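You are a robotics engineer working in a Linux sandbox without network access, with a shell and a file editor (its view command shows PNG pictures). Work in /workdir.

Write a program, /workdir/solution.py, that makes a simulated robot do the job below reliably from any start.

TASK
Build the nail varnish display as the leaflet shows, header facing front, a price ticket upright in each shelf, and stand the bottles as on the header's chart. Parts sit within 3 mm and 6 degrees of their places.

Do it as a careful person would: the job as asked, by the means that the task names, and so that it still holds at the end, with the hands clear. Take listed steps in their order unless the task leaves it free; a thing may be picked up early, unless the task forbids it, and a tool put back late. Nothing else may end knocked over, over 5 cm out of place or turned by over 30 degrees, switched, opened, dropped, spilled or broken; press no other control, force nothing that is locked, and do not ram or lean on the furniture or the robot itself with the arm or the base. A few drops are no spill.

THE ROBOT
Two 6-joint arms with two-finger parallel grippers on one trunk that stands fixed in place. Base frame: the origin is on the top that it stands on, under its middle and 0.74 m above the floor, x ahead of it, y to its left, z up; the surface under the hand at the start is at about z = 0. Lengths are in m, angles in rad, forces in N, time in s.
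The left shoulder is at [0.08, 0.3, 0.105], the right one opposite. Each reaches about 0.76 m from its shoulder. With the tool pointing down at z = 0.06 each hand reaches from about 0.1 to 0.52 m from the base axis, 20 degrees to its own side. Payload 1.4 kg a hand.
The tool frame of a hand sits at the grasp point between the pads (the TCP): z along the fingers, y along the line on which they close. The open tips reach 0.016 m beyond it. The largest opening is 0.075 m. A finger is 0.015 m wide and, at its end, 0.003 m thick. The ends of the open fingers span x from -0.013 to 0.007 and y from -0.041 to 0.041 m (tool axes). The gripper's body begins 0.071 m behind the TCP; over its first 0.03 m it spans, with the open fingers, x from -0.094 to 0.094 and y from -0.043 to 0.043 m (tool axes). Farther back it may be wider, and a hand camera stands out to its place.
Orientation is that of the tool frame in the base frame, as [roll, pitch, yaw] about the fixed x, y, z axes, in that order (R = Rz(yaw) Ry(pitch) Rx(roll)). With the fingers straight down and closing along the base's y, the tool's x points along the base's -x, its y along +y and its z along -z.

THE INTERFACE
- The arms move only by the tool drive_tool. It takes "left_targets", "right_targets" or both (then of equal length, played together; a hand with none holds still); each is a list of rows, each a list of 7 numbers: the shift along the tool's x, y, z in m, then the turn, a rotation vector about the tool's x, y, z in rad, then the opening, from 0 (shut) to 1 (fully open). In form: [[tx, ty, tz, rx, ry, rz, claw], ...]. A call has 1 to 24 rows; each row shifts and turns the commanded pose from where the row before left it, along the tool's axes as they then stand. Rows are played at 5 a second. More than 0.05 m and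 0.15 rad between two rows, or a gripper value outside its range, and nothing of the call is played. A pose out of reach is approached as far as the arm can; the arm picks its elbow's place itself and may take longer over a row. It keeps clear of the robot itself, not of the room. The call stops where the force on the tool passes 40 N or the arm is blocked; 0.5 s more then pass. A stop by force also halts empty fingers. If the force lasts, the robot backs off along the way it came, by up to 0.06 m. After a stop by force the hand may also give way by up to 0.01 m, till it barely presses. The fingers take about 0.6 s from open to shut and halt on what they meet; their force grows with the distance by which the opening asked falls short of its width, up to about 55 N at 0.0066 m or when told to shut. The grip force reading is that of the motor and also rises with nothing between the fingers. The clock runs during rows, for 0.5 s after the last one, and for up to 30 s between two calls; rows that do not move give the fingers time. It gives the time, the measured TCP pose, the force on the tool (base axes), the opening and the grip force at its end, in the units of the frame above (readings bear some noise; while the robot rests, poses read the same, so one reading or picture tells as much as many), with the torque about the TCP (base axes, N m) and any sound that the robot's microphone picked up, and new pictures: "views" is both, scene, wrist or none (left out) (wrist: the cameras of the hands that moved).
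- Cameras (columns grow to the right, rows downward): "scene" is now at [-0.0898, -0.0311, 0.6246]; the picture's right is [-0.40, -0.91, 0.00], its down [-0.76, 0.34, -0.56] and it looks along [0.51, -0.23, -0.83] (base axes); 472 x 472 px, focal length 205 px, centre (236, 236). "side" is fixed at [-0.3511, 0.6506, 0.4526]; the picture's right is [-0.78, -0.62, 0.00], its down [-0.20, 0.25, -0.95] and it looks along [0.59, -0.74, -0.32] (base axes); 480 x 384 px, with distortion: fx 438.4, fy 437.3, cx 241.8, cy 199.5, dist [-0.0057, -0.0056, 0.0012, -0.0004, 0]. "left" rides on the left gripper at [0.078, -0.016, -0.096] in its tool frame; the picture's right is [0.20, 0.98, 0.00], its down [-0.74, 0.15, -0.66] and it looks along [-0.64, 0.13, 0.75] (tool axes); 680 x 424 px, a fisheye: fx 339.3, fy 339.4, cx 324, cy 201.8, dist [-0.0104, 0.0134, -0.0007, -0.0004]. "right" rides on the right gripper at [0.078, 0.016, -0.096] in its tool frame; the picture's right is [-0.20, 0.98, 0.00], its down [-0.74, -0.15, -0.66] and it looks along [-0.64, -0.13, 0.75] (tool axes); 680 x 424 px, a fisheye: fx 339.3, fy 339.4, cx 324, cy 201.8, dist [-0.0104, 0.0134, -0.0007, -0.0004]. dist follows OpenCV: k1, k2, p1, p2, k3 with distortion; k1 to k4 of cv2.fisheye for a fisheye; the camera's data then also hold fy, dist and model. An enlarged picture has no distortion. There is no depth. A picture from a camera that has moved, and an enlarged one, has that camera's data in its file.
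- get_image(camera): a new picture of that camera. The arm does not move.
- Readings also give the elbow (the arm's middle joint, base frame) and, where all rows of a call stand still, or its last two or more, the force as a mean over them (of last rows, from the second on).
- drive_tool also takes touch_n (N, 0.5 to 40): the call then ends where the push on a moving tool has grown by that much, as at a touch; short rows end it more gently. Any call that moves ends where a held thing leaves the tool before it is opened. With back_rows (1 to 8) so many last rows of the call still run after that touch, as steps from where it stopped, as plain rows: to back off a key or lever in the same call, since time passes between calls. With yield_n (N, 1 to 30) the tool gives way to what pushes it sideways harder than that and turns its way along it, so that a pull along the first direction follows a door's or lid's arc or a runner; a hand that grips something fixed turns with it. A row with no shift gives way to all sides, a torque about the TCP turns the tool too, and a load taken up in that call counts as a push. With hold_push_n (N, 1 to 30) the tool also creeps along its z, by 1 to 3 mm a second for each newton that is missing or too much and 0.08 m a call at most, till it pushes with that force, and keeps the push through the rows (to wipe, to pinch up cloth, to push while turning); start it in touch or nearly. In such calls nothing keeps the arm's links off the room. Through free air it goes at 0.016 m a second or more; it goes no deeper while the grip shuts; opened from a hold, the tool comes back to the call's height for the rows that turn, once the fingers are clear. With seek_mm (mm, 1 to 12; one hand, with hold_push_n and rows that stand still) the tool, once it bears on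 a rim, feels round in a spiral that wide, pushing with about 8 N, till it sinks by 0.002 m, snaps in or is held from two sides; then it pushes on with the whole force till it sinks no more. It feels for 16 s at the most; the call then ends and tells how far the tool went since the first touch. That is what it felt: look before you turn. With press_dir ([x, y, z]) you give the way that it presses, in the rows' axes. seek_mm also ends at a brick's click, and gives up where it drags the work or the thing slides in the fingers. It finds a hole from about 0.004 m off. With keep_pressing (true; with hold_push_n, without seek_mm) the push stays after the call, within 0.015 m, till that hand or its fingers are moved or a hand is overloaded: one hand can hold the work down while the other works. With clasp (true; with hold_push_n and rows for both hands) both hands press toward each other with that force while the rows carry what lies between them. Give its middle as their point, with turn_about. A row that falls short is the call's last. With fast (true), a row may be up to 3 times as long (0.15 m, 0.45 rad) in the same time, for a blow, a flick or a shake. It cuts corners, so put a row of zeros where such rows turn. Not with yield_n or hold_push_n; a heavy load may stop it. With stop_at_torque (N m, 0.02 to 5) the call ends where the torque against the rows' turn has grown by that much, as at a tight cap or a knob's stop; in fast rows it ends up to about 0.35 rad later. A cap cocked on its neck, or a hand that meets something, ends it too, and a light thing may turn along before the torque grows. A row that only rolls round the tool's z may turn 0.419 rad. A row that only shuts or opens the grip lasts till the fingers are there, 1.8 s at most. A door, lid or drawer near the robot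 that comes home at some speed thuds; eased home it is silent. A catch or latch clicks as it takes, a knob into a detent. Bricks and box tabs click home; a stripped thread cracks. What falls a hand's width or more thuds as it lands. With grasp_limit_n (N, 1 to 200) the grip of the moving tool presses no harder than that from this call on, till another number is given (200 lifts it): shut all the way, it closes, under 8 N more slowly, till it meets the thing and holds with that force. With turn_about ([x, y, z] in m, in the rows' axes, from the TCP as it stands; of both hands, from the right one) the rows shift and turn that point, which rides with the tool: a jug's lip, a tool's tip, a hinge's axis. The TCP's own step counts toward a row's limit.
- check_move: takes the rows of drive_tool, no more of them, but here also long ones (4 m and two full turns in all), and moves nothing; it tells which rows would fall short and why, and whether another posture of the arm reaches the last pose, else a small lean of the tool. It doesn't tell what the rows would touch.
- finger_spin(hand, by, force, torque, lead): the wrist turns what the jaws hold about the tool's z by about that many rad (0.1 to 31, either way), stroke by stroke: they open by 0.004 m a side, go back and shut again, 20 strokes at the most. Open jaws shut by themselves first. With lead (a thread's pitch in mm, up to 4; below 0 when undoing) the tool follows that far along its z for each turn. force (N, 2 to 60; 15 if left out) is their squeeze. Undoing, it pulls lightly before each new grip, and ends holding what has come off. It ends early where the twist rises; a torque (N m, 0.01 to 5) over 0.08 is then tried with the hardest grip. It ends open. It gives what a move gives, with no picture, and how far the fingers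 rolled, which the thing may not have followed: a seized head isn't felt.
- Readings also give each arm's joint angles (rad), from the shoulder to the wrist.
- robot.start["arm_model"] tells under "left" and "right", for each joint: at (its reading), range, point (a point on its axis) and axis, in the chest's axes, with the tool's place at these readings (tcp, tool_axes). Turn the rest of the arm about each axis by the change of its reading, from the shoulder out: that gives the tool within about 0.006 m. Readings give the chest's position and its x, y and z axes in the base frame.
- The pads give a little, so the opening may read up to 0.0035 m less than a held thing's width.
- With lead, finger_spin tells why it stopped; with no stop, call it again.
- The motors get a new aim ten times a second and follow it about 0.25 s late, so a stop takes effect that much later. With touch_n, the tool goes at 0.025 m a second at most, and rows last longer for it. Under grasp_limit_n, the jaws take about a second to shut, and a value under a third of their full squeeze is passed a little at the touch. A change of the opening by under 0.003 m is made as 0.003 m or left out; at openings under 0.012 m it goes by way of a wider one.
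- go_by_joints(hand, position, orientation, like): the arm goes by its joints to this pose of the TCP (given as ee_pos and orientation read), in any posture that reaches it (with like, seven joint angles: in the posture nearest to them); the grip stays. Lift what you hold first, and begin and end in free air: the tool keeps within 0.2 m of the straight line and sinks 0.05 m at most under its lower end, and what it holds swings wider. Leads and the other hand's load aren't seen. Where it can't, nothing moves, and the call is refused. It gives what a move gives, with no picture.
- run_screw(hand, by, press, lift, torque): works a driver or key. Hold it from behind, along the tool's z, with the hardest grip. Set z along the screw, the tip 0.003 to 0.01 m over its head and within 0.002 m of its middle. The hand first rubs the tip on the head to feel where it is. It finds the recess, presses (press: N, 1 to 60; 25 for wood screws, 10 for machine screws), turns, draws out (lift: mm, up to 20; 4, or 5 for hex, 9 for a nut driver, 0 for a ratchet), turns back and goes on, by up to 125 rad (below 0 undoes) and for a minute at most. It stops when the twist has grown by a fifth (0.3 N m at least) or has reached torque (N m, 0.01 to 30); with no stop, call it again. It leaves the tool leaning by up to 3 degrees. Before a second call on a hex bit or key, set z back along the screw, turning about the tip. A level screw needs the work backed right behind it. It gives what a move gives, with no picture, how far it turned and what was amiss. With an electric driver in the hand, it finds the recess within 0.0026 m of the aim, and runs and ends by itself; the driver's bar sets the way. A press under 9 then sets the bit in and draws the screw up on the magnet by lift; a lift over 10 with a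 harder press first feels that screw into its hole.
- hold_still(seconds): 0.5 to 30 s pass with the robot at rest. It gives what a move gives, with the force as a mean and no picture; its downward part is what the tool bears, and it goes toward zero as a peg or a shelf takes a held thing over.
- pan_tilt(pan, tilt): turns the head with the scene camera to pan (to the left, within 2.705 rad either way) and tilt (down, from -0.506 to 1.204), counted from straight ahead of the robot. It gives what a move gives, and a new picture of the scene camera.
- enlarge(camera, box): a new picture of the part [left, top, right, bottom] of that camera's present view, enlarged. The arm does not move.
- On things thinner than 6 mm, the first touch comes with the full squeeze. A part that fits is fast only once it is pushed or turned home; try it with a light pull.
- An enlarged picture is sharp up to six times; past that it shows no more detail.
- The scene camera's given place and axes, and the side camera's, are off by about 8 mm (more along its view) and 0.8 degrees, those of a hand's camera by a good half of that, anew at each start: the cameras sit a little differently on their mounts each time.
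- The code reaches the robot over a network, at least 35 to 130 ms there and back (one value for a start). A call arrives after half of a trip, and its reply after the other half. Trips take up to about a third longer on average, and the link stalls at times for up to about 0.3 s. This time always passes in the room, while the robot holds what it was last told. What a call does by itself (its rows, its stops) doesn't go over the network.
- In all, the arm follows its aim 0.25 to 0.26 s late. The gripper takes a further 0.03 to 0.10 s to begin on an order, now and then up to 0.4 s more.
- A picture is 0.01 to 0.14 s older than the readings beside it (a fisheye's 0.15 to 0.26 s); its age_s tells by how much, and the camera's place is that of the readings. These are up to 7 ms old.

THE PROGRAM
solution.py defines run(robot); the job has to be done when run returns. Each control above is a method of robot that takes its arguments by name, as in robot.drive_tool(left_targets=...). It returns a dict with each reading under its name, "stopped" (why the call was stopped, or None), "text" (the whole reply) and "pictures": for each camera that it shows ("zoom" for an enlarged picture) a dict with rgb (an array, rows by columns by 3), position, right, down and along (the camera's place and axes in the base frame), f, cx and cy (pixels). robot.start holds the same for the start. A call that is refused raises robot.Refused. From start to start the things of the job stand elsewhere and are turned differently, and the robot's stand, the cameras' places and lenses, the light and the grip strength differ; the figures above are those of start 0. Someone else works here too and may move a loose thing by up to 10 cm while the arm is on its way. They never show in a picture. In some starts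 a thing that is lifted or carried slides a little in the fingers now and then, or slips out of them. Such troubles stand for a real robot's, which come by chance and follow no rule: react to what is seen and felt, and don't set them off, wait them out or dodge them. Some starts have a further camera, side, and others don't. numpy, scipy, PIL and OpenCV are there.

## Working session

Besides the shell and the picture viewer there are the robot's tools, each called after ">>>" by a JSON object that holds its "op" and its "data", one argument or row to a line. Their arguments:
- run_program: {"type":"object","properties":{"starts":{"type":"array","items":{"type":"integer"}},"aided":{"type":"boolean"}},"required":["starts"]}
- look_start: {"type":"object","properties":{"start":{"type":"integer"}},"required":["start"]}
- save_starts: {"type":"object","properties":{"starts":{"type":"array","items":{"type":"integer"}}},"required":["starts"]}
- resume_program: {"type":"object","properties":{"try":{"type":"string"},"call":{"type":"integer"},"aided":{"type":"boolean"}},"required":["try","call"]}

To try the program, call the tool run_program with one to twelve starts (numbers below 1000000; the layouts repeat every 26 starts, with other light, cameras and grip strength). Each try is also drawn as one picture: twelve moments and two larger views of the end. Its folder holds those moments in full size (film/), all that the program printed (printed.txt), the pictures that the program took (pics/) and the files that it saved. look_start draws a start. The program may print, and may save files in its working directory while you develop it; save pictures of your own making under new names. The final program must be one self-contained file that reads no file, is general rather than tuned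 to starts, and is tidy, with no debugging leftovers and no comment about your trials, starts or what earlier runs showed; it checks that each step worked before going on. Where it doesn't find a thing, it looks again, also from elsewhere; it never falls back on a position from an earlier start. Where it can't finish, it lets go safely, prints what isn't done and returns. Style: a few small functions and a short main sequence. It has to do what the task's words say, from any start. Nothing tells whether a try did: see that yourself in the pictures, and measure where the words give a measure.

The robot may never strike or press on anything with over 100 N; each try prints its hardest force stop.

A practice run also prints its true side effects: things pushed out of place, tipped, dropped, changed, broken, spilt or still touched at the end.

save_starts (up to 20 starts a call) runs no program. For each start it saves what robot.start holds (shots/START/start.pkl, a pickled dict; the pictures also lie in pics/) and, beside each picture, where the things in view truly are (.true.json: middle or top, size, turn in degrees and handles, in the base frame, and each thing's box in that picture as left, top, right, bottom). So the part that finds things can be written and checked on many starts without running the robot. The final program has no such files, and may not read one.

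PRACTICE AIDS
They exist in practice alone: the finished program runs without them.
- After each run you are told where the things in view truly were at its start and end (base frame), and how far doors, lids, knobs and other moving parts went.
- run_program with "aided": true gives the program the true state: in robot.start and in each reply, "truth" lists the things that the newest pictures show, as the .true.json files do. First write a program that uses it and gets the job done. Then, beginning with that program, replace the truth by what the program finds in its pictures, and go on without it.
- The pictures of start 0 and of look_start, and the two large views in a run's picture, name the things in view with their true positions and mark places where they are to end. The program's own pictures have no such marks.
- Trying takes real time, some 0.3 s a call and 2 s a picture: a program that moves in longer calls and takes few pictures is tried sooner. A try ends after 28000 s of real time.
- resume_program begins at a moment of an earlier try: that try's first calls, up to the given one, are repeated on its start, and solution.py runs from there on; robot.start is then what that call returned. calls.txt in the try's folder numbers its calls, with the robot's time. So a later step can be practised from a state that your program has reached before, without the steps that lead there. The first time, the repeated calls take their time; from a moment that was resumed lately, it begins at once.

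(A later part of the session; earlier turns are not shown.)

```bash
cd /workdir && cat src/5_world.py
```

```text
# ---------------------------------------------------------------- what the robot knows

TABLE = (0, .75, -.95, .65)  # the stretch of x and y that is surveyed
ROBOT_FOOT = boxes_of([(0, 60, -430, 430, 0, 30), (0, 100, 175, 425, 0, 5), (0, 100, -425, -175, 0, 5)])
GOOD_FIT, LOST_FIT = .45, .3


class Thing:
    """A part, with the holder that it came in and, once it is built in, the number of its seat."""

    def __init__(self, kind, pose, eye):
        self.kind, self.pose, self.seat, self.colours, self.weights = kind, pose, None, [], []
        self.racked, self.surveyed, self.first_seen_from, self.vagueness = True, None, eye, np.inf
        self.sure, self.inspections = False, 0

    @property
    def boxes(self):
        return placed(SHAPES[self.kind].boxes, self.pose)

    @property
    def holder(self):
        return placed(SHAPES[self.kind].holder, self.levelled) if self.racked else NO_BOXES

    @property
    def levelled(self):
        return frame([*self.pose[:2, 3], rest_height(self.kind)], Z * yaw_of(self.pose))

    def sighted(self, view, pose):
        """Takes a pose that is news, or seen from nearer and steeper. A find is sure once it is seen from a second side."""
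        sight = view.eye - pose[:3, 3]
        self.sure |= unit(sight) @ unit(self.first_seen_from - pose[:3, 3]) < np.cos(15 * DEG)
        vagueness = max(.3, sight @ sight / max(sight[2], MM))
        news = distance(pose, self.pose) > 16 * MM * vagueness or pose[:3, 0] @ self.pose[:3, 0] < 0
        if vagueness < 1.2 * self.vagueness or news or self.seat is not None:
            self.pose, self.vagueness = pose, vagueness

    def note_colours(self, view, boxes):
        """Notes a bottle's colour, or those of the header's chart, apart from how brightly they are lit."""
        if self.kind in ('bottle', 'header'):
            points = apply(facing(view, self.kind, self.pose), VARNISH if self.kind == 'bottle' else CHART)
            seen, rgb = view.sees(points, boxes), view.colours(view.pixels(points))
            shades = rgb / (rgb.max(1, keepdims=True) + 30)
            if self.kind == 'bottle' and seen.mean() > .6:
                self.colours.append(np.median(shades[seen], 0))
            elif self.kind == 'header' and seen.all() and unit(points[4] - view.eye) @ self.pose[:3, 1] > .3:
                self.colours.append(shades)
            self.weights += [distance(self.pose, view.pose) ** -2] * (len(self.colours) - len(self.weights))


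def boxes_of_all(things):
    return np.vstack([NO_BOXES] + [thing.boxes for thing in things])


def camera_pose(picture):
    axes = np.c_[picture['right'], picture['down'], picture['along']]
    return frame(picture['position'], Rotation.from_matrix(axes).as_rotvec())


def lens_matrix(picture):
    return np.array([[picture['f'], 0, picture['cx'] - .5], [0, picture['f'], picture['cy'] - .5], [0, 0, 1]])


def table_mosaic(robot, balls):
    """Enlarged pieces of the scene camera's picture, joined into a view straight down with 1 mm to a pixel."""
    whole = robot.get_image(camera='scene')['pictures']['scene']
    eye, side = np.array(whole['position']), whole['rgb'].shape[1] // 4
    pose, lens = frame(eye, np.pi * unit(X - Y)), dict(f=eye[2] / MM, cx=(TABLE[3] - eye[1]) / MM, cy=800 - eye[0] / MM)
    wide = View(whole['rgb'], camera_pose(whole), lens_matrix(whole), balls)
    table = grid(np.arange(.05, TABLE[1], .02), np.arange(*TABLE[2:], .02), [0])
    corners = np.unique(wide.pixels(table[wide.shows(table)]) // side, axis=0).astype(int) * side
    pieces = [robot.enlarge(camera='scene', box=[x, y, x + side, y + side])['pictures']['zoom'] for x, y in corners.tolist()]
    mosaic = None
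    for piece in [whole] + pieces:
        warp = lens_matrix(piece) @ camera_pose(piece)[:3, :3].T @ pose[:3, :3] @ inv(lens_matrix(lens))
        image = np.dstack([piece['rgb'], np.ones(piece['rgb'].shape[:2])]).astype(np.float32)
        image = cv2.warpPerspective(image, warp, (1600, 900), flags=cv2.INTER_LINEAR | cv2.WARP_INVERSE_MAP)
        image, covered = image[..., :3], image[..., 3] > .999
        if mosaic is None:
            mosaic = image
        elif covered.any():
            mosaic[covered] = image[covered] * mosaic[covered].mean() / image[covered].mean()
    return View(mosaic, pose, lens_matrix(lens), balls)


class Room:
    """Everything that is no part of the job, as tall as it could be from how it covers the bare table in the mosaic."""
    CELL, CORNER = 10 * MM, np.array([-.3, TABLE[2], 0])
    CELLS = CORNER + CELL * grid(range(115), range(160), range(60)).reshape(115, 160, 60, 3)

    def __init__(self, view):
        self.view, self.fields = view, {}
        self.floor = grid(np.arange(*TABLE[:2], 5 * MM), np.arange(*TABLE[2:], 5 * MM), [0]).reshape(150, -1, 3)
        hue, saturation, value = cv2.split(cv2.cvtColor(view.colours(view.pixels(self.floor)), cv2.COLOR_RGB2HSV))
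        tints = np.dstack([np.cos(hue * DEG), np.sin(hue * DEG)]) * saturation[..., None]
        middle = (self.floor[..., 0] < .5) & (abs(self.floor[..., 1]) < .4)
        usual = np.median(tints[middle], 0)
        unlike = np.linalg.norm(tints - usual, axis=-1) / np.linalg.norm(usual) + (value < .35 * np.median(value[middle]))
        self.armed = behind_balls(view.eye, self.floor, view.balls, 25 * MM)
        self.on_table = np.maximum.accumulate(((unlike < .18) & ~self.armed).sum(0) > 6)  # a wall stands at its right end
        self.bare = ndimage.median_filter(unlike < .35, 3) & self.on_table

    def places(self, reach, boxes):
        """Points of the table, 3 mm apart, that are within reach of where it is bare or hidden by the boxes."""
        near = ndimage.distance_transform_edt(~self.free_floor(boxes)) * 5 * MM <= reach
        points = grid(np.arange(.02, TABLE[1], 3 * MM), np.arange(*TABLE[2:], 3 * MM), [0])
        return points[self.on_floor(near, points)]

    def hiding_places(self, boxes):
        """Points of the table where the mosaic shows something else, and where nothing known stands."""
        points = self.places(.03, boxes)[::23]
        return points[~self.on_floor(self.bare, points) & (box_distance(points, boxes) > 15 * MM)]

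    def free_floor(self, boxes):
        hidden = self.armed | behind_boxes(self.view.eye, self.floor, boxes, 14 * MM)
        nearest = ndimage.distance_transform_edt(hidden, (5, 1), return_distances=False, return_indices=True)
        return self.bare[tuple(nearest)] & self.on_table

    def on_floor(self, mask, points):
        cells = np.round((points[..., :2] - self.floor[0, 0, :2]) / (5 * MM)).astype(int) + 1
        return np.pad(mask, 1)[np.clip(cells[..., 0], 1, len(mask) + 1), np.clip(cells[..., 1], 0, mask.shape[1] + 1)]

    def rebuild(self, boxes, arms):
        """For each arm, a field of distances to the room, the mast and the other arm where that is parked."""
        cells, eye, ahead = self.CELLS, self.view.eye, np.clip(self.CELLS, [.04, -1, 0], [1, 1, .5])
        covered = ~self.on_floor(self.free_floor(boxes), eye + (ahead - eye) * eye[2] / (eye[2] - ahead[..., 2:]))
        filled = np.logical_and.accumulate(covered, 2)
        filled[..., 15:] = ndimage.grey_opening(filled[..., 15:], (4, 4, 1))  # what is thin is not taken to be tall
        for level in range(60):  # the leaflets at the back lean away
            filled[80:, :, level] &= np.roll(filled[..., level], round(level * np.tan(20 * DEG)), 0)[80:]
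        filled |= box_distance(cells, MAST) == 0
        for arm, other in (arms, arms[::-1]):
            taken = filled.copy()
            for centre, radius in zip(*other.balls(PARKED, WIDEST)):
                i, j, k = (slice(max(0, n - 6), n + 7) for n in np.round((centre - self.CORNER) / self.CELL).astype(int))
                taken[i, j, k] |= np.linalg.norm(cells[i, j, k] - centre, axis=-1) < radius + self.CELL
            self.fields[arm.name] = (ndimage.distance_transform_edt(~taken) - .5).astype(np.float32) * self.CELL

    def block(self, boxes):
        for field in self.fields.values():
            field[..., :20] = np.minimum(field[..., :20], box_distance(self.CELLS[:, :, :20], boxes))

    def clearance(self, arm, points):
        cells = np.moveaxis((points - self.CORNER) / self.CELL, -1, 0)
        return ndimage.map_coordinates(self.fields[arm.name], cells, order=1, mode='nearest')


class World:
    """The things, the room and the arms, with a Kalman filter over the arms' errors and the place of the display's base."""

    def __init__(self, robot):
        self.robot, self.things, self.holders, self.room, self.site = robot, [], ROBOT_FOOT[1:], None, None
        self.errors, self.covariance, self.scene_error, self.setbacks = np.zeros(54), np.zeros((54, 54)), np.eye(4), 0
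        self.arms = [Arm(robot, name, self.errors[24 * k:24 * k + 24]) for k, name in enumerate(('left', 'right'))]
        own = block_diag(spread((7,) * 3, (.5,) * 3), spread((4,) * 3, (1,) * 3), np.eye(6) * (2.2 * DEG) ** 2)
        self.covariance[:42, :42] = block_diag(own, np.zeros((6, 6)), own)
        stands = np.r_[0:6, 24:30]
        shared = np.vstack([np.block([[np.eye(3), -np.cross(arm.shoulder[:3, 3], np.eye(3)).T], [np.zeros((3, 3)), np.eye(3)]])
                            for arm in self.arms])
        self.covariance[np.ix_(stands, stands)] += shared @ spread((10, 10, 3), (1.4, 1.4, 1)) @ shared.T

    def of(self, kind):
        return [thing for thing in self.things if thing.kind == kind]

    def loose(self, kind):
        return [thing for thing in self.of(kind) if thing.seat is None]

    def seated(self, kind, number):
        return next((thing for thing in self.of(kind) if thing.seat == number), None)

    def seat(self, kind, number):
        return self.base.pose @ SEATS[kind][number]

    def empty_seats(self):
        return [step for step in STEPS if not self.seated(*step)]

    def holding(self, thing):
        return any(arm.load is thing for arm in self.arms)

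    def movable(self, *without):
        """The things that can be put aside."""
        return [thing for thing in self.loose('bottle') + self.loose('shelf') if thing not in without]

    def missing(self):
        return [kind for kind, count in COUNTS.items() if len(self.of(kind)) < count]

    def doubtful(self):
        """The things that need another look: unconfirmed finds, and those whose colours are wanted."""
        coloured = self.loose('bottle') + [header for header in self.of('header') if header.seat is not None]
        return [thing for thing in self.things if not thing.sure or thing in coloured and not thing.colours]

    @property
    def ready_arms(self):
        return [arm for arm in self.arms if arm.calibrated]

    @property
    def base(self):
        return self.of('base')[0]

    def boxes(self, *without):
        return np.vstack([self.holders, *(thing.holder for thing in self.things),
                          boxes_of_all(thing for thing in self.things if thing not in without)])

    def robot_balls(self):
        return np.vstack([np.column_stack(arm.balls(arm.joints, arm.gap)) for arm in self.arms])

    def survey(self):
        """Finds the things and the room with the scene camera, while the arms are parked."""
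        view = table_mosaic(self.robot, self.robot_balls())
        view.pose = self.scene_error @ view.pose
        self.room = Room(view)
        if self.of('base'):
            self.find_display(view)
        fits = self.observe(view, [thing for thing in self.things if thing.kind != 'base' and not self.holding(thing)])
        self.discover(view)
        for thing in self.things:
            thing.surveyed = thing.pose if thing not in fits else fits[thing].pose if fits[thing].quality > GOOD_FIT else None
        self.map_room()

    def find_display(self, view):
        """Follows the base, with all that is built on it, if it has been shifted."""
        boxes = self.boxes(self.base, *(thing for thing in self.things if thing.seat is not None))
        near, *far = (track(view, 'base', self.base.pose, spread((size, size, 2), (.3, .3, size / 3)), boxes) for size in (4, 20, 50, 50))
        far = max(far, key=lambda fit: fit.quality)
        if far.quality > max(near.quality + .1, LOST_FIT):
            self.shift_display(far.pose)

    def shift_display(self, pose):
        self.move_base(frame([*pose[:2, 3], 0], Z * yaw_of(pose)))
        self.forget(48, spread((8, 8, 0), (0, 0, 3)))

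    def align_scene(self):
        """Corrects the scene camera's pose so that it agrees with the hands' cameras on where the things are."""
        def misses(error):
            view.pose = given @ twist(error)
            return np.r_[(view.pixels(points) - pixels).ravel() / 4, error / np.repeat([10 * MM, DEG], 3)]

        view, given = self.room.view, self.room.view.pose
        pairs = [[apply(pose, SHAPES[thing.kind].balls[[0, -1], :3]) for pose in (thing.pose, thing.surveyed)]
                 for thing in self.things if thing.surveyed is not None]
        points, pixels = np.vstack([pair[0] for pair in pairs]), view.pixels(np.vstack([pair[1] for pair in pairs]))
        view.pose = given @ twist(least_squares(misses, np.zeros(6), loss='soft_l1').x)
        self.scene_error = view.pose @ inv(given) @ self.scene_error
        self.room = Room(view)

    def map_room(self):
        self.room.rebuild(np.vstack([self.boxes(), ROBOT_FOOT[:1]]), self.arms)

    def look(self, arm, things=None):
        """Takes a picture with a hand's camera and learns from it, of these things or of all; gives the view and the fits."""
        picture = self.robot.enlarge(camera=arm.name, box=[112, 0, 536, 424])['pictures']['zoom']
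        given = camera_pose(picture)
        self.forget(24 * self.arms.index(arm) + 18, np.eye(6) * (.12 * DEG) ** 2)
        view = View(picture['rgb'], arm.true_camera(given), lens_matrix(picture), self.robot_balls())
        fits = {}
        if self.of('base'):
            fits[self.base] = self.calibrate(arm, given, view)
            view.pose, view.balls = arm.true_camera(given), self.robot_balls()
        if arm.load:
            fits[arm.load] = self.follow_load(arm, view)
        if arm.calibrated:
            fits.update(self.observe(view, [thing for thing in (self.things if things is None else things) if thing not in fits]))
            if things is None:
                self.discover(view)
        return view, fits

    def scene_view(self, picture):
        return View(picture['rgb'], self.scene_error @ camera_pose(picture), lens_matrix(picture), self.robot_balls())

    def glance(self, arm, things):
        """Looks with the scene camera at the load and at these parts of the display, whose base sets the view right; gives the fits."""
        view = self.scene_view(self.robot.get_image(camera='scene')['pictures']['scene'])
        shown = [arm.load] + [self.base] * int(distance(arm.load.pose, self.base.pose) < .2)
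        pixels = view.pixels(np.vstack([apply(thing.pose, SHAPES[thing.kind].balls[:, :3]) for thing in shown]))
        half = min(np.ptp(pixels, axis=0).max() / 2 + 8, 100)
        middle = np.clip((pixels.max(0) + pixels.min(0)) / 2, half, view.size - half)
        box = np.r_[middle - half, middle + half].astype(int).tolist()
        view = self.scene_view(self.robot.enlarge(camera='scene', box=box)['pictures']['zoom'])
        fits = {self.base: track(view, 'base', self.base.pose, spread((4, 4, 3), (.3, .3, .5)), self.boxes(self.base))}
        if fits[self.base].quality > GOOD_FIT and fits[self.base].seen > .15:
            view.pose = self.base.pose @ inv(fits[self.base].pose) @ view.pose
        if breadth(view.eye, arm.load.kind, arm.load.pose) > .3:
            fits[arm.load] = self.follow_load(arm, view)
            fits.update(self.observe(view, things))
        return view, fits

    def follow_load(self, arm, view):
        """Finds how the load lies in the fingers, where it may have slid."""
        guess, boxes, fit = arm.tool @ arm.hold, self.boxes(arm.load), None
        for shift, turn, enough in ((3, 3, .75), (6, 10, .75), (5, 22, .55), (25, 4, .55), (45, 4, 0)):
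            wider = track(view, arm.load.kind, guess, restated(spread((shift, 1, min(shift, 8)), (1, turn, 1)), inv(arm.hold)), boxes)
            fit = wider if not fit or wider.quality > fit.quality + .08 + shift / 300 else fit
            if fit.quality > enough:
                break
        if fit.quality > GOOD_FIT:
            arm.load.pose, arm.hold = fit.pose, inv(arm.tool) @ fit.pose
        return fit

    def forget(self, first, covariance):
        """Starts six of the filter's numbers afresh."""
        part = slice(first, first + 6)
        self.errors[part] = self.covariance[part] = self.covariance[:, part] = 0
        self.covariance[part, part] = covariance

    def calibrate(self, arm, given, view):
        """Corrects the arm's errors and the base's place from where the base appears in the view."""
        def miss(errors):
            self.errors[:] = errors
            return offset(self.base.pose @ twist(errors[48:]), arm.true_camera(given) @ seen)

        seen, errors = inv(view.pose) @ self.base.pose, self.errors.copy()
        slopes = np.array([miss(errors + step) for step in 1e-5 * np.eye(len(errors))]).T / 1e-5
        self.errors[:] = errors
        self.covariance[48:, 48:] += spread((.2, .2, 0), (0, 0, .1))
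        expected = slopes @ self.covariance @ slopes.T
        fit = track(view, 'base', self.base.pose, expected + spread((3, 3, 1), (.3, .3, 1)), self.boxes(self.base))
        if fit.quality < GOOD_FIT or fit.seen < .1:
            return fit
        seen, self.base.sure = inv(view.pose) @ fit.pose, True
        if miss(errors) @ np.linalg.solve(expected + fit.covariance, miss(errors)) > 30:
            self.covariance[48:, 48:] += spread((5, 5, 0), (0, 0, 2))
        gain = self.covariance @ slopes.T @ inv(slopes @ self.covariance @ slopes.T + fit.covariance)
        for _ in range(3):
            now = self.errors.copy()
            self.errors[:] = errors - gain @ (miss(now) - slopes @ (now - errors))
        self.covariance -= gain @ slopes @ self.covariance
        self.covariance = (self.covariance + self.covariance.T) / 2
        self.move_base(self.base.pose @ twist(self.errors[48:]))
        self.errors[48:] = 0
        return fit

    def move_base(self, pose):
        change = pose @ inv(self.base.pose)
        for thing in self.things:
            if thing.kind == 'base' or thing.seat is not None:
                thing.pose = change @ thing.pose

    def locate(self, view, thing):
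        """Fits a thing near where it should be; one that has not been handled yet may also stand the other way round."""
        boxes, covariance = self.boxes(thing), resting_spread(thing.kind) * (1 if thing.sure else 4)
        if thing.seat is not None:
            fit = track(view, thing.kind, self.seat(thing.kind, thing.seat), spread((2, 2, 2), (1.2, 1.2, 1)), boxes)
            doubtful = not thing.sure or fit.plain and fit.quality < .7
            wide = track(view, thing.kind, thing.pose, spread((4, 4, 7), (4, 7, 2)), boxes) if doubtful else fit
            return wide if wide.quality > fit.quality + .2 else fit
        guess = thing.pose if abs(thing.pose[2, 3] - rest_height(thing.kind)) > 12 * MM else thing.levelled
        fit = track(view, thing.kind, guess, covariance, boxes)
        if thing.racked and fit.plain and thing.kind in ('side', 'shelf', 'header'):
            turned = track(view, thing.kind, guess @ frame(turn=Z * np.pi), 4 * resting_spread(thing.kind), boxes)
            return turned if turned.plain and turned.merit > 1.15 * fit.merit else fit
        return fit

    def observe(self, view, things):
        """Fits those of the things that should be in view; a loose one that is plainly not there is forgotten."""
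        fits = {}
        for thing in things:
            fit = fits[thing] = self.locate(view, thing)
            if fit.quality > GOOD_FIT and (fit.seen > .15 if thing.sure or thing.seat is not None else fit.plain):
                thing.sighted(view, fit.pose)
                thing.note_colours(view, self.boxes(thing))
            elif fit.quality < LOST_FIT and fit.plain and thing.seat is None and not self.holding(thing):
                self.remove(thing)
        return fits

    def discover(self, view):
        """Searches the view for the things that are not yet known: in the seat that is due, and on the table."""
        for kind, number in self.empty_seats()[:1] if self.site is not None else []:
            thing = Thing(kind, self.seat(kind, number), view.eye)
            thing.seat = number
            if kind in self.missing() and (fit := self.locate(view, thing)).quality > GOOD_FIT and fit.plain:
                self.things.append(thing)
        for kind in sorted(self.missing(), key=('base', 'header', 'side', 'ticket', 'bottle', 'shelf').index):
            reach = {'base': .1, 'side': .08, 'header': .06, 'bottle': .02}.get(kind, .04) * (1 + self.setbacks / 2)
            places = self.room.places(reach, self.boxes())
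            for fit in detect(view, kind, self.boxes(), places[view.shows(places)]):
                thing = Thing(kind, fit.pose, view.eye)
                apart = box_distance(apply(fit.pose, SHAPES[kind].balls[:, :3]), boxes_of_all(self.things)) > SHAPES[kind].balls[:, 3]
                if fit.quality > GOOD_FIT and fit.plain and apart.all() and kind in self.missing():
                    self.things.append(thing)
                    thing.pose = self.locate(view, thing).pose
                    thing.sighted(view, thing.levelled)
                    thing.note_colours(view, self.boxes(thing))

    def remove(self, thing):
        """Forgets a thing; the arms keep off its place until the room is mapped anew."""
        self.things = [other for other in self.things if other is not thing]
        self.room.block(np.vstack([thing.boxes, thing.holder]))

    def bottle_seats(self):
        """Matches the loose bottles' colours to the chart's dots for the seats that are still empty."""
        bottles, seats = self.loose('bottle'), [n for n in range(COUNTS['bottle']) if not self.seated('bottle', n)]
        chart, *colours = (np.average(thing.colours, 0, thing.weights) for thing in self.of('header') + bottles)
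        rows, columns = linear_sum_assignment(((chart[seats, None] - colours) ** 2).sum(-1))
        return {seats[row]: bottles[column] for row, column in zip(rows, columns)}
```

```bash
cd /workdir && cat src/7_skills.py src/8_job.py
```

```text
# ---------------------------------------------------------------- handling

HOSTS = {'shelf': 'side', 'header': 'side', 'ticket': 'shelf', 'bottle': 'shelf'}
PRESSED = -3 * MM  # the level to which a part is pushed into its seat
WIGGLE = np.array([np.sqrt(np.sin(t)) * np.array([5 * MM * np.cos(4 * t), 5 * MM * np.sin(4 * t), 0, 0, 0, DEG * np.sin(3 * t)])
                   for t in np.linspace(0, 3.14, 20)])


def grab(world, move):
    """Looks at the thing from just before the grasp, and closes the fingers on it; gives the tool's pose there."""
    arm, thing = move.arm, move.thing
    arm.grip(move.opening)
    travel(world, arm, approach(arm, thing.kind, move.start @ move.first_turn @ move.grasp))
    neighbours = [other for other in world.movable(thing) if distance(other.pose, thing.pose) < .1]
    thing.vagueness = np.inf
    thing.sure = world.look(arm, [thing] + neighbours)[1][thing].quality > GOOD_FIT
    goal, change = thing.pose @ move.first_turn @ move.grasp, offset(move.start, thing.pose)
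    if not thing.sure or np.linalg.norm(change[:3]) > 10 * MM or np.linalg.norm(change[3:]) > 5 * DEG or arm.leeway(arm.solve(goal)) < 0:
        raise Trouble(f'the {thing.kind} is not where it was')
    arm.settle(arm.tool_at(approach(arm, thing.kind, backed(goal, -4 * MM))), 2.5 * MM)
    free_bias = arm.bias
    arm.settle(goal, 3.5 * MM)
    if distance(arm.tool, goal) < 5 * MM:
        arm.grip(0, 8 if thing.kind == 'ticket' and move.width > 10 * MM else 200)
    if not arm.holds(move.width) or arm.gap > move.width + 3 * MM:
        arm.bias, thing.sure = free_bias, False
        release(arm, move)
        raise Trouble(f'the fingers missed the {thing.kind}')
    return goal


def pick(world, move):
    """Takes a thing and lifts it clear of its holder."""
    arm, thing, goal = move.arm, move.thing, grab(world, move)
    world.holders, thing.racked, thing.seat = np.vstack([world.holders, thing.holder]), False, None
    arm.load, arm.hold, arm.pinch = thing, inv(move.grasp), (move.width, move.opening)
    arm.glide(arm.line(4 * MM, arm.tool_at(lifted(arm, thing.kind, thing.pose, goal))))
    sight(world, move)


def drag(world, move):
    """The base is too heavy to hang from one rail, so that rail is only eased up, and the base is drawn over the table."""
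    arm, base = move.arm, world.base
    grab(world, move)
    tools = slide(base.pose, move.target) @ move.grasp
    try:
        arm.glide(arm.line(6 * MM, *raised(tools, 20 * MM), raised(tools[-1], 5 * MM)), 0)
    finally:
        world.shift_display(arm.tool @ inv(move.grasp))
        arm.glide([arm.solve(base.pose @ move.grasp)] * 3, 0)
        release(arm, move)
    base.sure, world.site = False, None
    world.look(arm, [])


def sight(world, move):
    """Looks at the load and at the parts that form its seat; gives where the load has to go."""
    arm, thing = move.arm, move.thing
    hosts = [host for host in world.of(HOSTS.get(thing.kind)) if host.seat is not None and move.seat is not None
             and (host.kind == 'side' or abs(SEATS['shelf'][host.seat][1, 3] - SEATS[thing.kind][move.seat][1, 3]) < 20 * MM)]
    fits = world.look(arm, hosts)[1]
    if thing.kind == 'header':  # the hand's camera sees it edge-on
        from_afar = world.glance(arm, hosts)[1]
        fits = from_afar if thing in from_afar and from_afar[thing].quality > GOOD_FIT else fits
    if fits[thing].quality < GOOD_FIT and not arm.holds(move.width):
        lose(world, arm)
    if move.seat is None:
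        return move.target
    seat = world.seat(thing.kind, move.seat)
    if fits[world.base].quality < LOST_FIT and fits[world.base].seen > .2:
        world.base.sure = False
        raise Trouble('the display is not where it was')
    shifts = [offset(seat, host.pose @ inv(SEATS[host.kind][host.seat]) @ SEATS[thing.kind][move.seat])
              for host in hosts if fits[host].quality > GOOD_FIT and fits[host].seen > .15]
    return seat @ twist(np.mean(shifts or [np.zeros(6)], 0) * [1, 1, 1, 0, 0, 1])


def lose(world, arm):
    thing, arm.load = arm.load, None
    world.remove(thing)
    raise Trouble(f'the {thing.kind} has left the fingers')


def slanted(way):
    """A ticket goes in with the corner on one side ahead; it drops level when it is let go."""
    return frame(X * way * 21.6 * MM, Y * way * 8 * DEG) @ frame(-X * way * 22.6 * MM)


def lower(world, move, way, swing, scatter):
    """Feels the load down into its seat; gives how high it stays. Where it is held up it is wiggled, or else aimed anew."""
    def tool(level, wiggle=0):
        snug = X * way * 4 * MM * (top < rim)  # once its corner is in, a ticket is drawn against that end of the slot
        return target @ frame(Z * level + snug) @ twist(aside + wiggle) @ turn @ inv(arm.hold)

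    def miss():
        return offset(target, arm.tool @ arm.hold @ inv(turn))

    arm, rim, turn, target = move.arm, GRASPS[move.thing.kind].rim, slanted(way) @ move.last_turn, sight(world, move)
    top, lifting, aside, misses = rim + 4 * MM, True, np.zeros(6), 0
    while top > PRESSED and misses < 5:
        goal = max(min(top, rim) - 8 * MM, PRESSED)
        arm.glide(arm.line(2 * MM, *map(tool, [top if lifting else top + 3 * MM] * bool(lifting or way) + [goal] * 3), swing=swing * int(top > rim)))
        landing, enough = miss(), max(goal, -MM) + 3.2 * MM
        probe(arm, goal, miss(), aside, way)
        if landing[2] > enough:
            target = sight(world, move)
            probe(arm, goal, miss(), aside, way)
            if not way or landing[2] < rim - 4 * MM:
                arm.glide(arm.solve(tool(landing[2], WIGGLE)) - 6 * MM * arm.give())
        top, lifting = goal, bool(min(landing[2], miss()[2]) > enough)
        if lifting:
            top, misses = max(landing[2], rim * (landing[2] > rim - 10 * MM)) + 5 * MM, misses + 1
            aside[:2] = np.clip(aside[:2] - landing[:2] / 2 + RANDOM.normal(0, scatter, 2), -3 * MM, 3 * MM)
    return miss()[2]


def astray(thing, target):
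    """How far, at the most, the foot of a thing is from where it would be at the target."""
    balls = SHAPES[thing.kind].balls
    foot = balls[balls[:, 2] < balls[:, 2].min() + MM, :3]
    return np.linalg.norm(apply(thing.pose, foot) - apply(target, foot), axis=1).max()


def place(world, move):
    """Brings the load to its target and lets go once it is seen to be in."""
    arm, thing, grasps = move.arm, move.thing, GRASPS[move.thing.kind]

    def tool(level, way):
        return target @ frame(Z * level - Y * grasps.shy) @ slanted(way) @ move.last_turn @ inv(arm.hold)

    def ease(way):
        joints = arm.solve(np.array([tool(0, way), tool(grasps.hover, way)]))
        return min(arm.leeway(joints).min() / 5, clearance(world, arm, joints, arm.gap, world.boxes(thing)).min())

    target, fitted = move.target, move.seat is not None or len(SHAPES[thing.kind].holder)
    way = max((-1, 1), key=ease) if thing.kind == 'ticket' else 0
    travel(world, arm, arm.solve(tool(grasps.hover, way)))
    swing = max((-1, 1), key=lambda side: clearance(world, arm, arm.aimed + side * SWING[0], arm.gap, world.boxes(thing), True))
    for scatter in np.array([.35, .7, 1, 1.2]) * MM:
        target = sight(world, move)
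        if arm.leeway(arm.solve(tool(grasps.hover, way))) < -.5 * DEG:
            raise Trouble(f'the {thing.kind} has slid too far in the fingers')
        arm.settle(tool(grasps.hover, way), (1.5 if fitted else 3) * MM, swing)
        if lower(world, move, way, swing, scatter) < (4 if fitted else 8) * MM:
            target = sight(world, move)
            if astray(thing, target @ slanted(way) @ move.last_turn) < 5 * MM or not fitted:
                break
        arm.glide(arm.line(3 * MM, raised(arm.tool, 8 * MM), tool(grasps.hover, way)))
    else:
        raise Trouble(f'the {thing.kind} does not go in')
    arm.glide([arm.joints] * 2, 0)
    release(arm, move)
    thing.seat, thing.vagueness, thing.pose = move.seat, np.inf, thing.pose if move.seat is None else target
    fit = world.look(arm, [thing])[1][thing]
    thing.sure = fit.quality > LOST_FIT or fit.seen < .15


def release(arm, move):
    arm.load = None
    arm.grip(move.opening)
    arm.glide(arm.line(5 * MM, arm.tool_at(approach(arm, move.thing.kind, arm.tool))))


def let_go(arm):
    """Lowers a load that cannot be placed until it rests on something, and opens the fingers."""
    if arm.load:
        with suppress(Trouble):
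            arm.play(arm.line(8 * MM, raised(arm.tool, -arm.load.pose[2, 3] - 20 * MM)), touch_n=12)
        arm.load = None
        arm.grip(arm.pinch[1])


def next_try(world, move, home, tries):
    """For the load as it now lies in the fingers: a move to its target, or else back home, or else to a free spot."""
    movable = move.thing in world.movable()
    for target, seat in [(move.target, move.seat)] * (tries < 2) + [(home, None)] * (tries < 4 or not movable):
        retry = best_move(world, [move.thing], target if seat is None else world.seat(move.thing.kind, seat))
        retry.seat = seat
        if retry.cost < CLEARING:
            return retry
    return relay(world, move.thing) if movable else retry


def carry(world, move):
    """Makes a move, and sees to it that the hand ends empty."""
    arm, home = move.arm, move.thing.levelled
    for tries in range(7):
        try:
            if arm.load is None:
                pick(world, move)
            if tries or arm.leeway(arm.solve(raised(move.target, GRASPS[move.thing.kind].hover) @ move.last_turn @ inv(arm.hold))) < DEG:
                move = next_try(world, move, home, tries)
            return place(world, move)
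        except Trouble:
            if arm.load is None:
                raise
            move.seat, seat = None, move.seat
            sight(world, move)
            move.seat = seat
    raise Trouble(f'the {move.thing.kind} cannot be put down')


# ---------------------------------------------------------------- the job

def fold(arm):
    """Lifts an arm from where it starts and folds it away."""
    start = arm.aimed
    lifted = start + np.array([0, -15, 10, 5, 0, 0]) * DEG
    corners = [start, lifted, np.r_[start[0], PARKED[1:]], PARKED]
    arm.glide(np.vstack([between(a, b, 22 * MM)[1:] for a, b in zip(corners, corners[1:])]), 0)


def calibrate(world, arm):
    """Has an arm look at the base from many sides. An arm that gets too few good views is not used."""
    visited, target, good = [PARKED], apply(world.base.pose, grid((-.06, .06), (-.06, .06), [.03])), 0
    for reach in (.33, .33, .3, .25, .25, .3, .22, .22, .36, .4, .44, .48, .5):
        joints, scores = viewpoints(world, arm, target, reach)
        if len(joints) and good < 8:
            visited.append(joints[np.argmax(scores + .5 * np.linalg.norm(joints[:, None] - visited, axis=-1).min(1))])
            with suppress(Trouble):
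                travel(world, arm, visited[-1])
                good += world.look(arm)[1][world.base].quality > GOOD_FIT
            arm.calibrated = good > 3


def inspect(world, points, subject=None):
    """Looks at the points from the best place that a hand can get to, if there is any."""
    views = [(score - .6 * reach, arm, joints) for arm in world.ready_arms for reach in (.22, .3, .42)
             for joints, score in zip(*viewpoints(world, arm, points, reach, subject))]
    for _, arm, joints in sorted(views, key=lambda view: -view[0])[:45:15]:
        with suppress(Trouble):
            travel(world, arm, joints)
            return world.look(arm)[0]


def search(world, unsearched):
    """Looks at the likeliest of the places that the scene camera left open; gives those that remain."""
    fellows = boxes_of_all(thing for thing in world.things if thing.kind in world.missing() and thing.seat is None)
    promise = 1 / (.03 + box_distance(unsearched, fellows if len(fellows) else world.boxes()))
    near = np.linalg.norm(unsearched[:, None] - unsearched, axis=-1) < .07
    patch = near[np.argmax(np.sqrt(near.sum(1)) * promise)]
    view = inspect(world, unsearched[patch] + Z * .01)
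    seen = patch & view.sees(unsearched + Z * .01, world.boxes()) if view else patch
    return unsearched[~(seen if seen.sum() > 3 else patch)]


def confirm(world, thing):
    """Looks at a doubtful find, or at the header's chart. What three looks do not confirm is forgotten."""
    if thing.sure and thing.kind == 'header':
        inspect(world, apply(thing.pose, CHART - Y * 2 * MM))
    else:
        inspect(world, apply(thing.pose, SHAPES[thing.kind].balls[:, :3]), thing)
    thing.inspections = 0 if thing.sure else thing.inspections + 1
    if thing.inspections > 2 and thing is not world.base:
        world.remove(thing)


def take_stock(world):
    """Looks round until every part is known, and has been seen from two sides."""
    unsearched = []
    for _ in range(25):
        if world.doubtful():
            confirm(world, world.doubtful()[0])
        elif world.missing():
            unsearched = search(world, unsearched if len(unsearched) else world.room.hiding_places(world.boxes()))
    world.align_scene()
    world.map_room()


def park(world):
    for arm in world.arms:
        if abs(arm.aimed - PARKED).max() > 3 * DEG:
            travel(world, arm, PARKED)


def refresh(world):
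    """Looks the table over anew if anything has gone from where it was."""
    if world.missing() or not all(thing.sure for thing in world.things if thing.seat is None):
        park(world)
        world.survey()
        world.base.sure = True
    if world.missing() or world.doubtful():
        take_stock(world)
    if world.missing() or world.doubtful():
        world.setbacks += 2
        raise Trouble('not found: ' + ', '.join(world.missing() + [thing.kind for thing in world.doubtful()]))


def persist(world, step, *details):
    """Repeats a step until it tells that there is nothing left to do, and bears a few setbacks."""
    world.setbacks = 0
    for _ in range(16):
        try:
            refresh(world)
            if step(world, *details):
                return
        except Trouble:
            world.setbacks += 1
            if world.setbacks > 6 or any(arm.load for arm in world.arms):
                raise
    raise Trouble('no headway')


def set_up_base(world):
    """Draws the base to where the arms can build on it, and makes room round it."""
    if world.site is None:
        world.site = choose_site(world)
    if distance(world.base.pose, world.site) > 5 * MM or abs(offset(world.base.pose, world.site)[5]) > 3 * DEG:
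        move = next_move(world, [world.base], world.site)
        return (drag if move.thing is world.base else carry)(world, move)
    for thing in hemmed_in(world):
        return carry(world, unblocked(world, relay(world, thing)))
    return True


def fill_seat(world, kind, number):
    thing = world.seated(kind, number)
    if thing and astray(thing, world.seat(kind, number)) < 6 * MM:
        return True
    if thing:
        thing.seat = None
    world.site = world.base.pose
    things = [thing] if thing else [world.bottle_seats()[number]] if kind == 'bottle' else world.loose(kind)
    carry(world, next_move(world, things, world.seat(kind, number), number))
    if kind == 'ticket' and (ticket := world.seated(kind, number)):  # only its face shows whether it is level
        inspect(world, apply(ticket.pose, SHAPES[kind].balls[:, :3]), ticket)


def get_ready(world):
    """Folds the arms away, surveys the table, calibrates the arms on the base, and finds the other parts."""
    for arm in world.arms:
        fold(arm)
    world.survey()
    for pan in (-.2, -.6, .2):
        if not world.of('base'):
            world.robot.pan_tilt(pan=pan, tilt=1.)
            world.survey()
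    if not world.of('base'):
        raise Trouble('not found: base')
    for arm in world.arms[::-1]:
        calibrate(world, arm)
        world.map_room()
    take_stock(world)


def withdraw(world):
    """Empties the hands and folds the arms away, as far as that can be done safely."""
    for arm in world.arms:
        with suppress(Trouble):
            let_go(arm)
    with suppress(Trouble):
        if world.room:
            park(world)


def run(robot):
    world = World(robot)
    try:
        get_ready(world)
        persist(world, set_up_base)
        for kind, number in STEPS:
            persist(world, fill_seat, kind, number)
    except (Trouble, robot.Refused) as trouble:
        print('Stopped:', trouble)
    withdraw(world)
    if world.empty_seats():
        print('Not done:', ', '.join(f'{kind} {number + 1}' for kind, number in world.empty_seats()))
```

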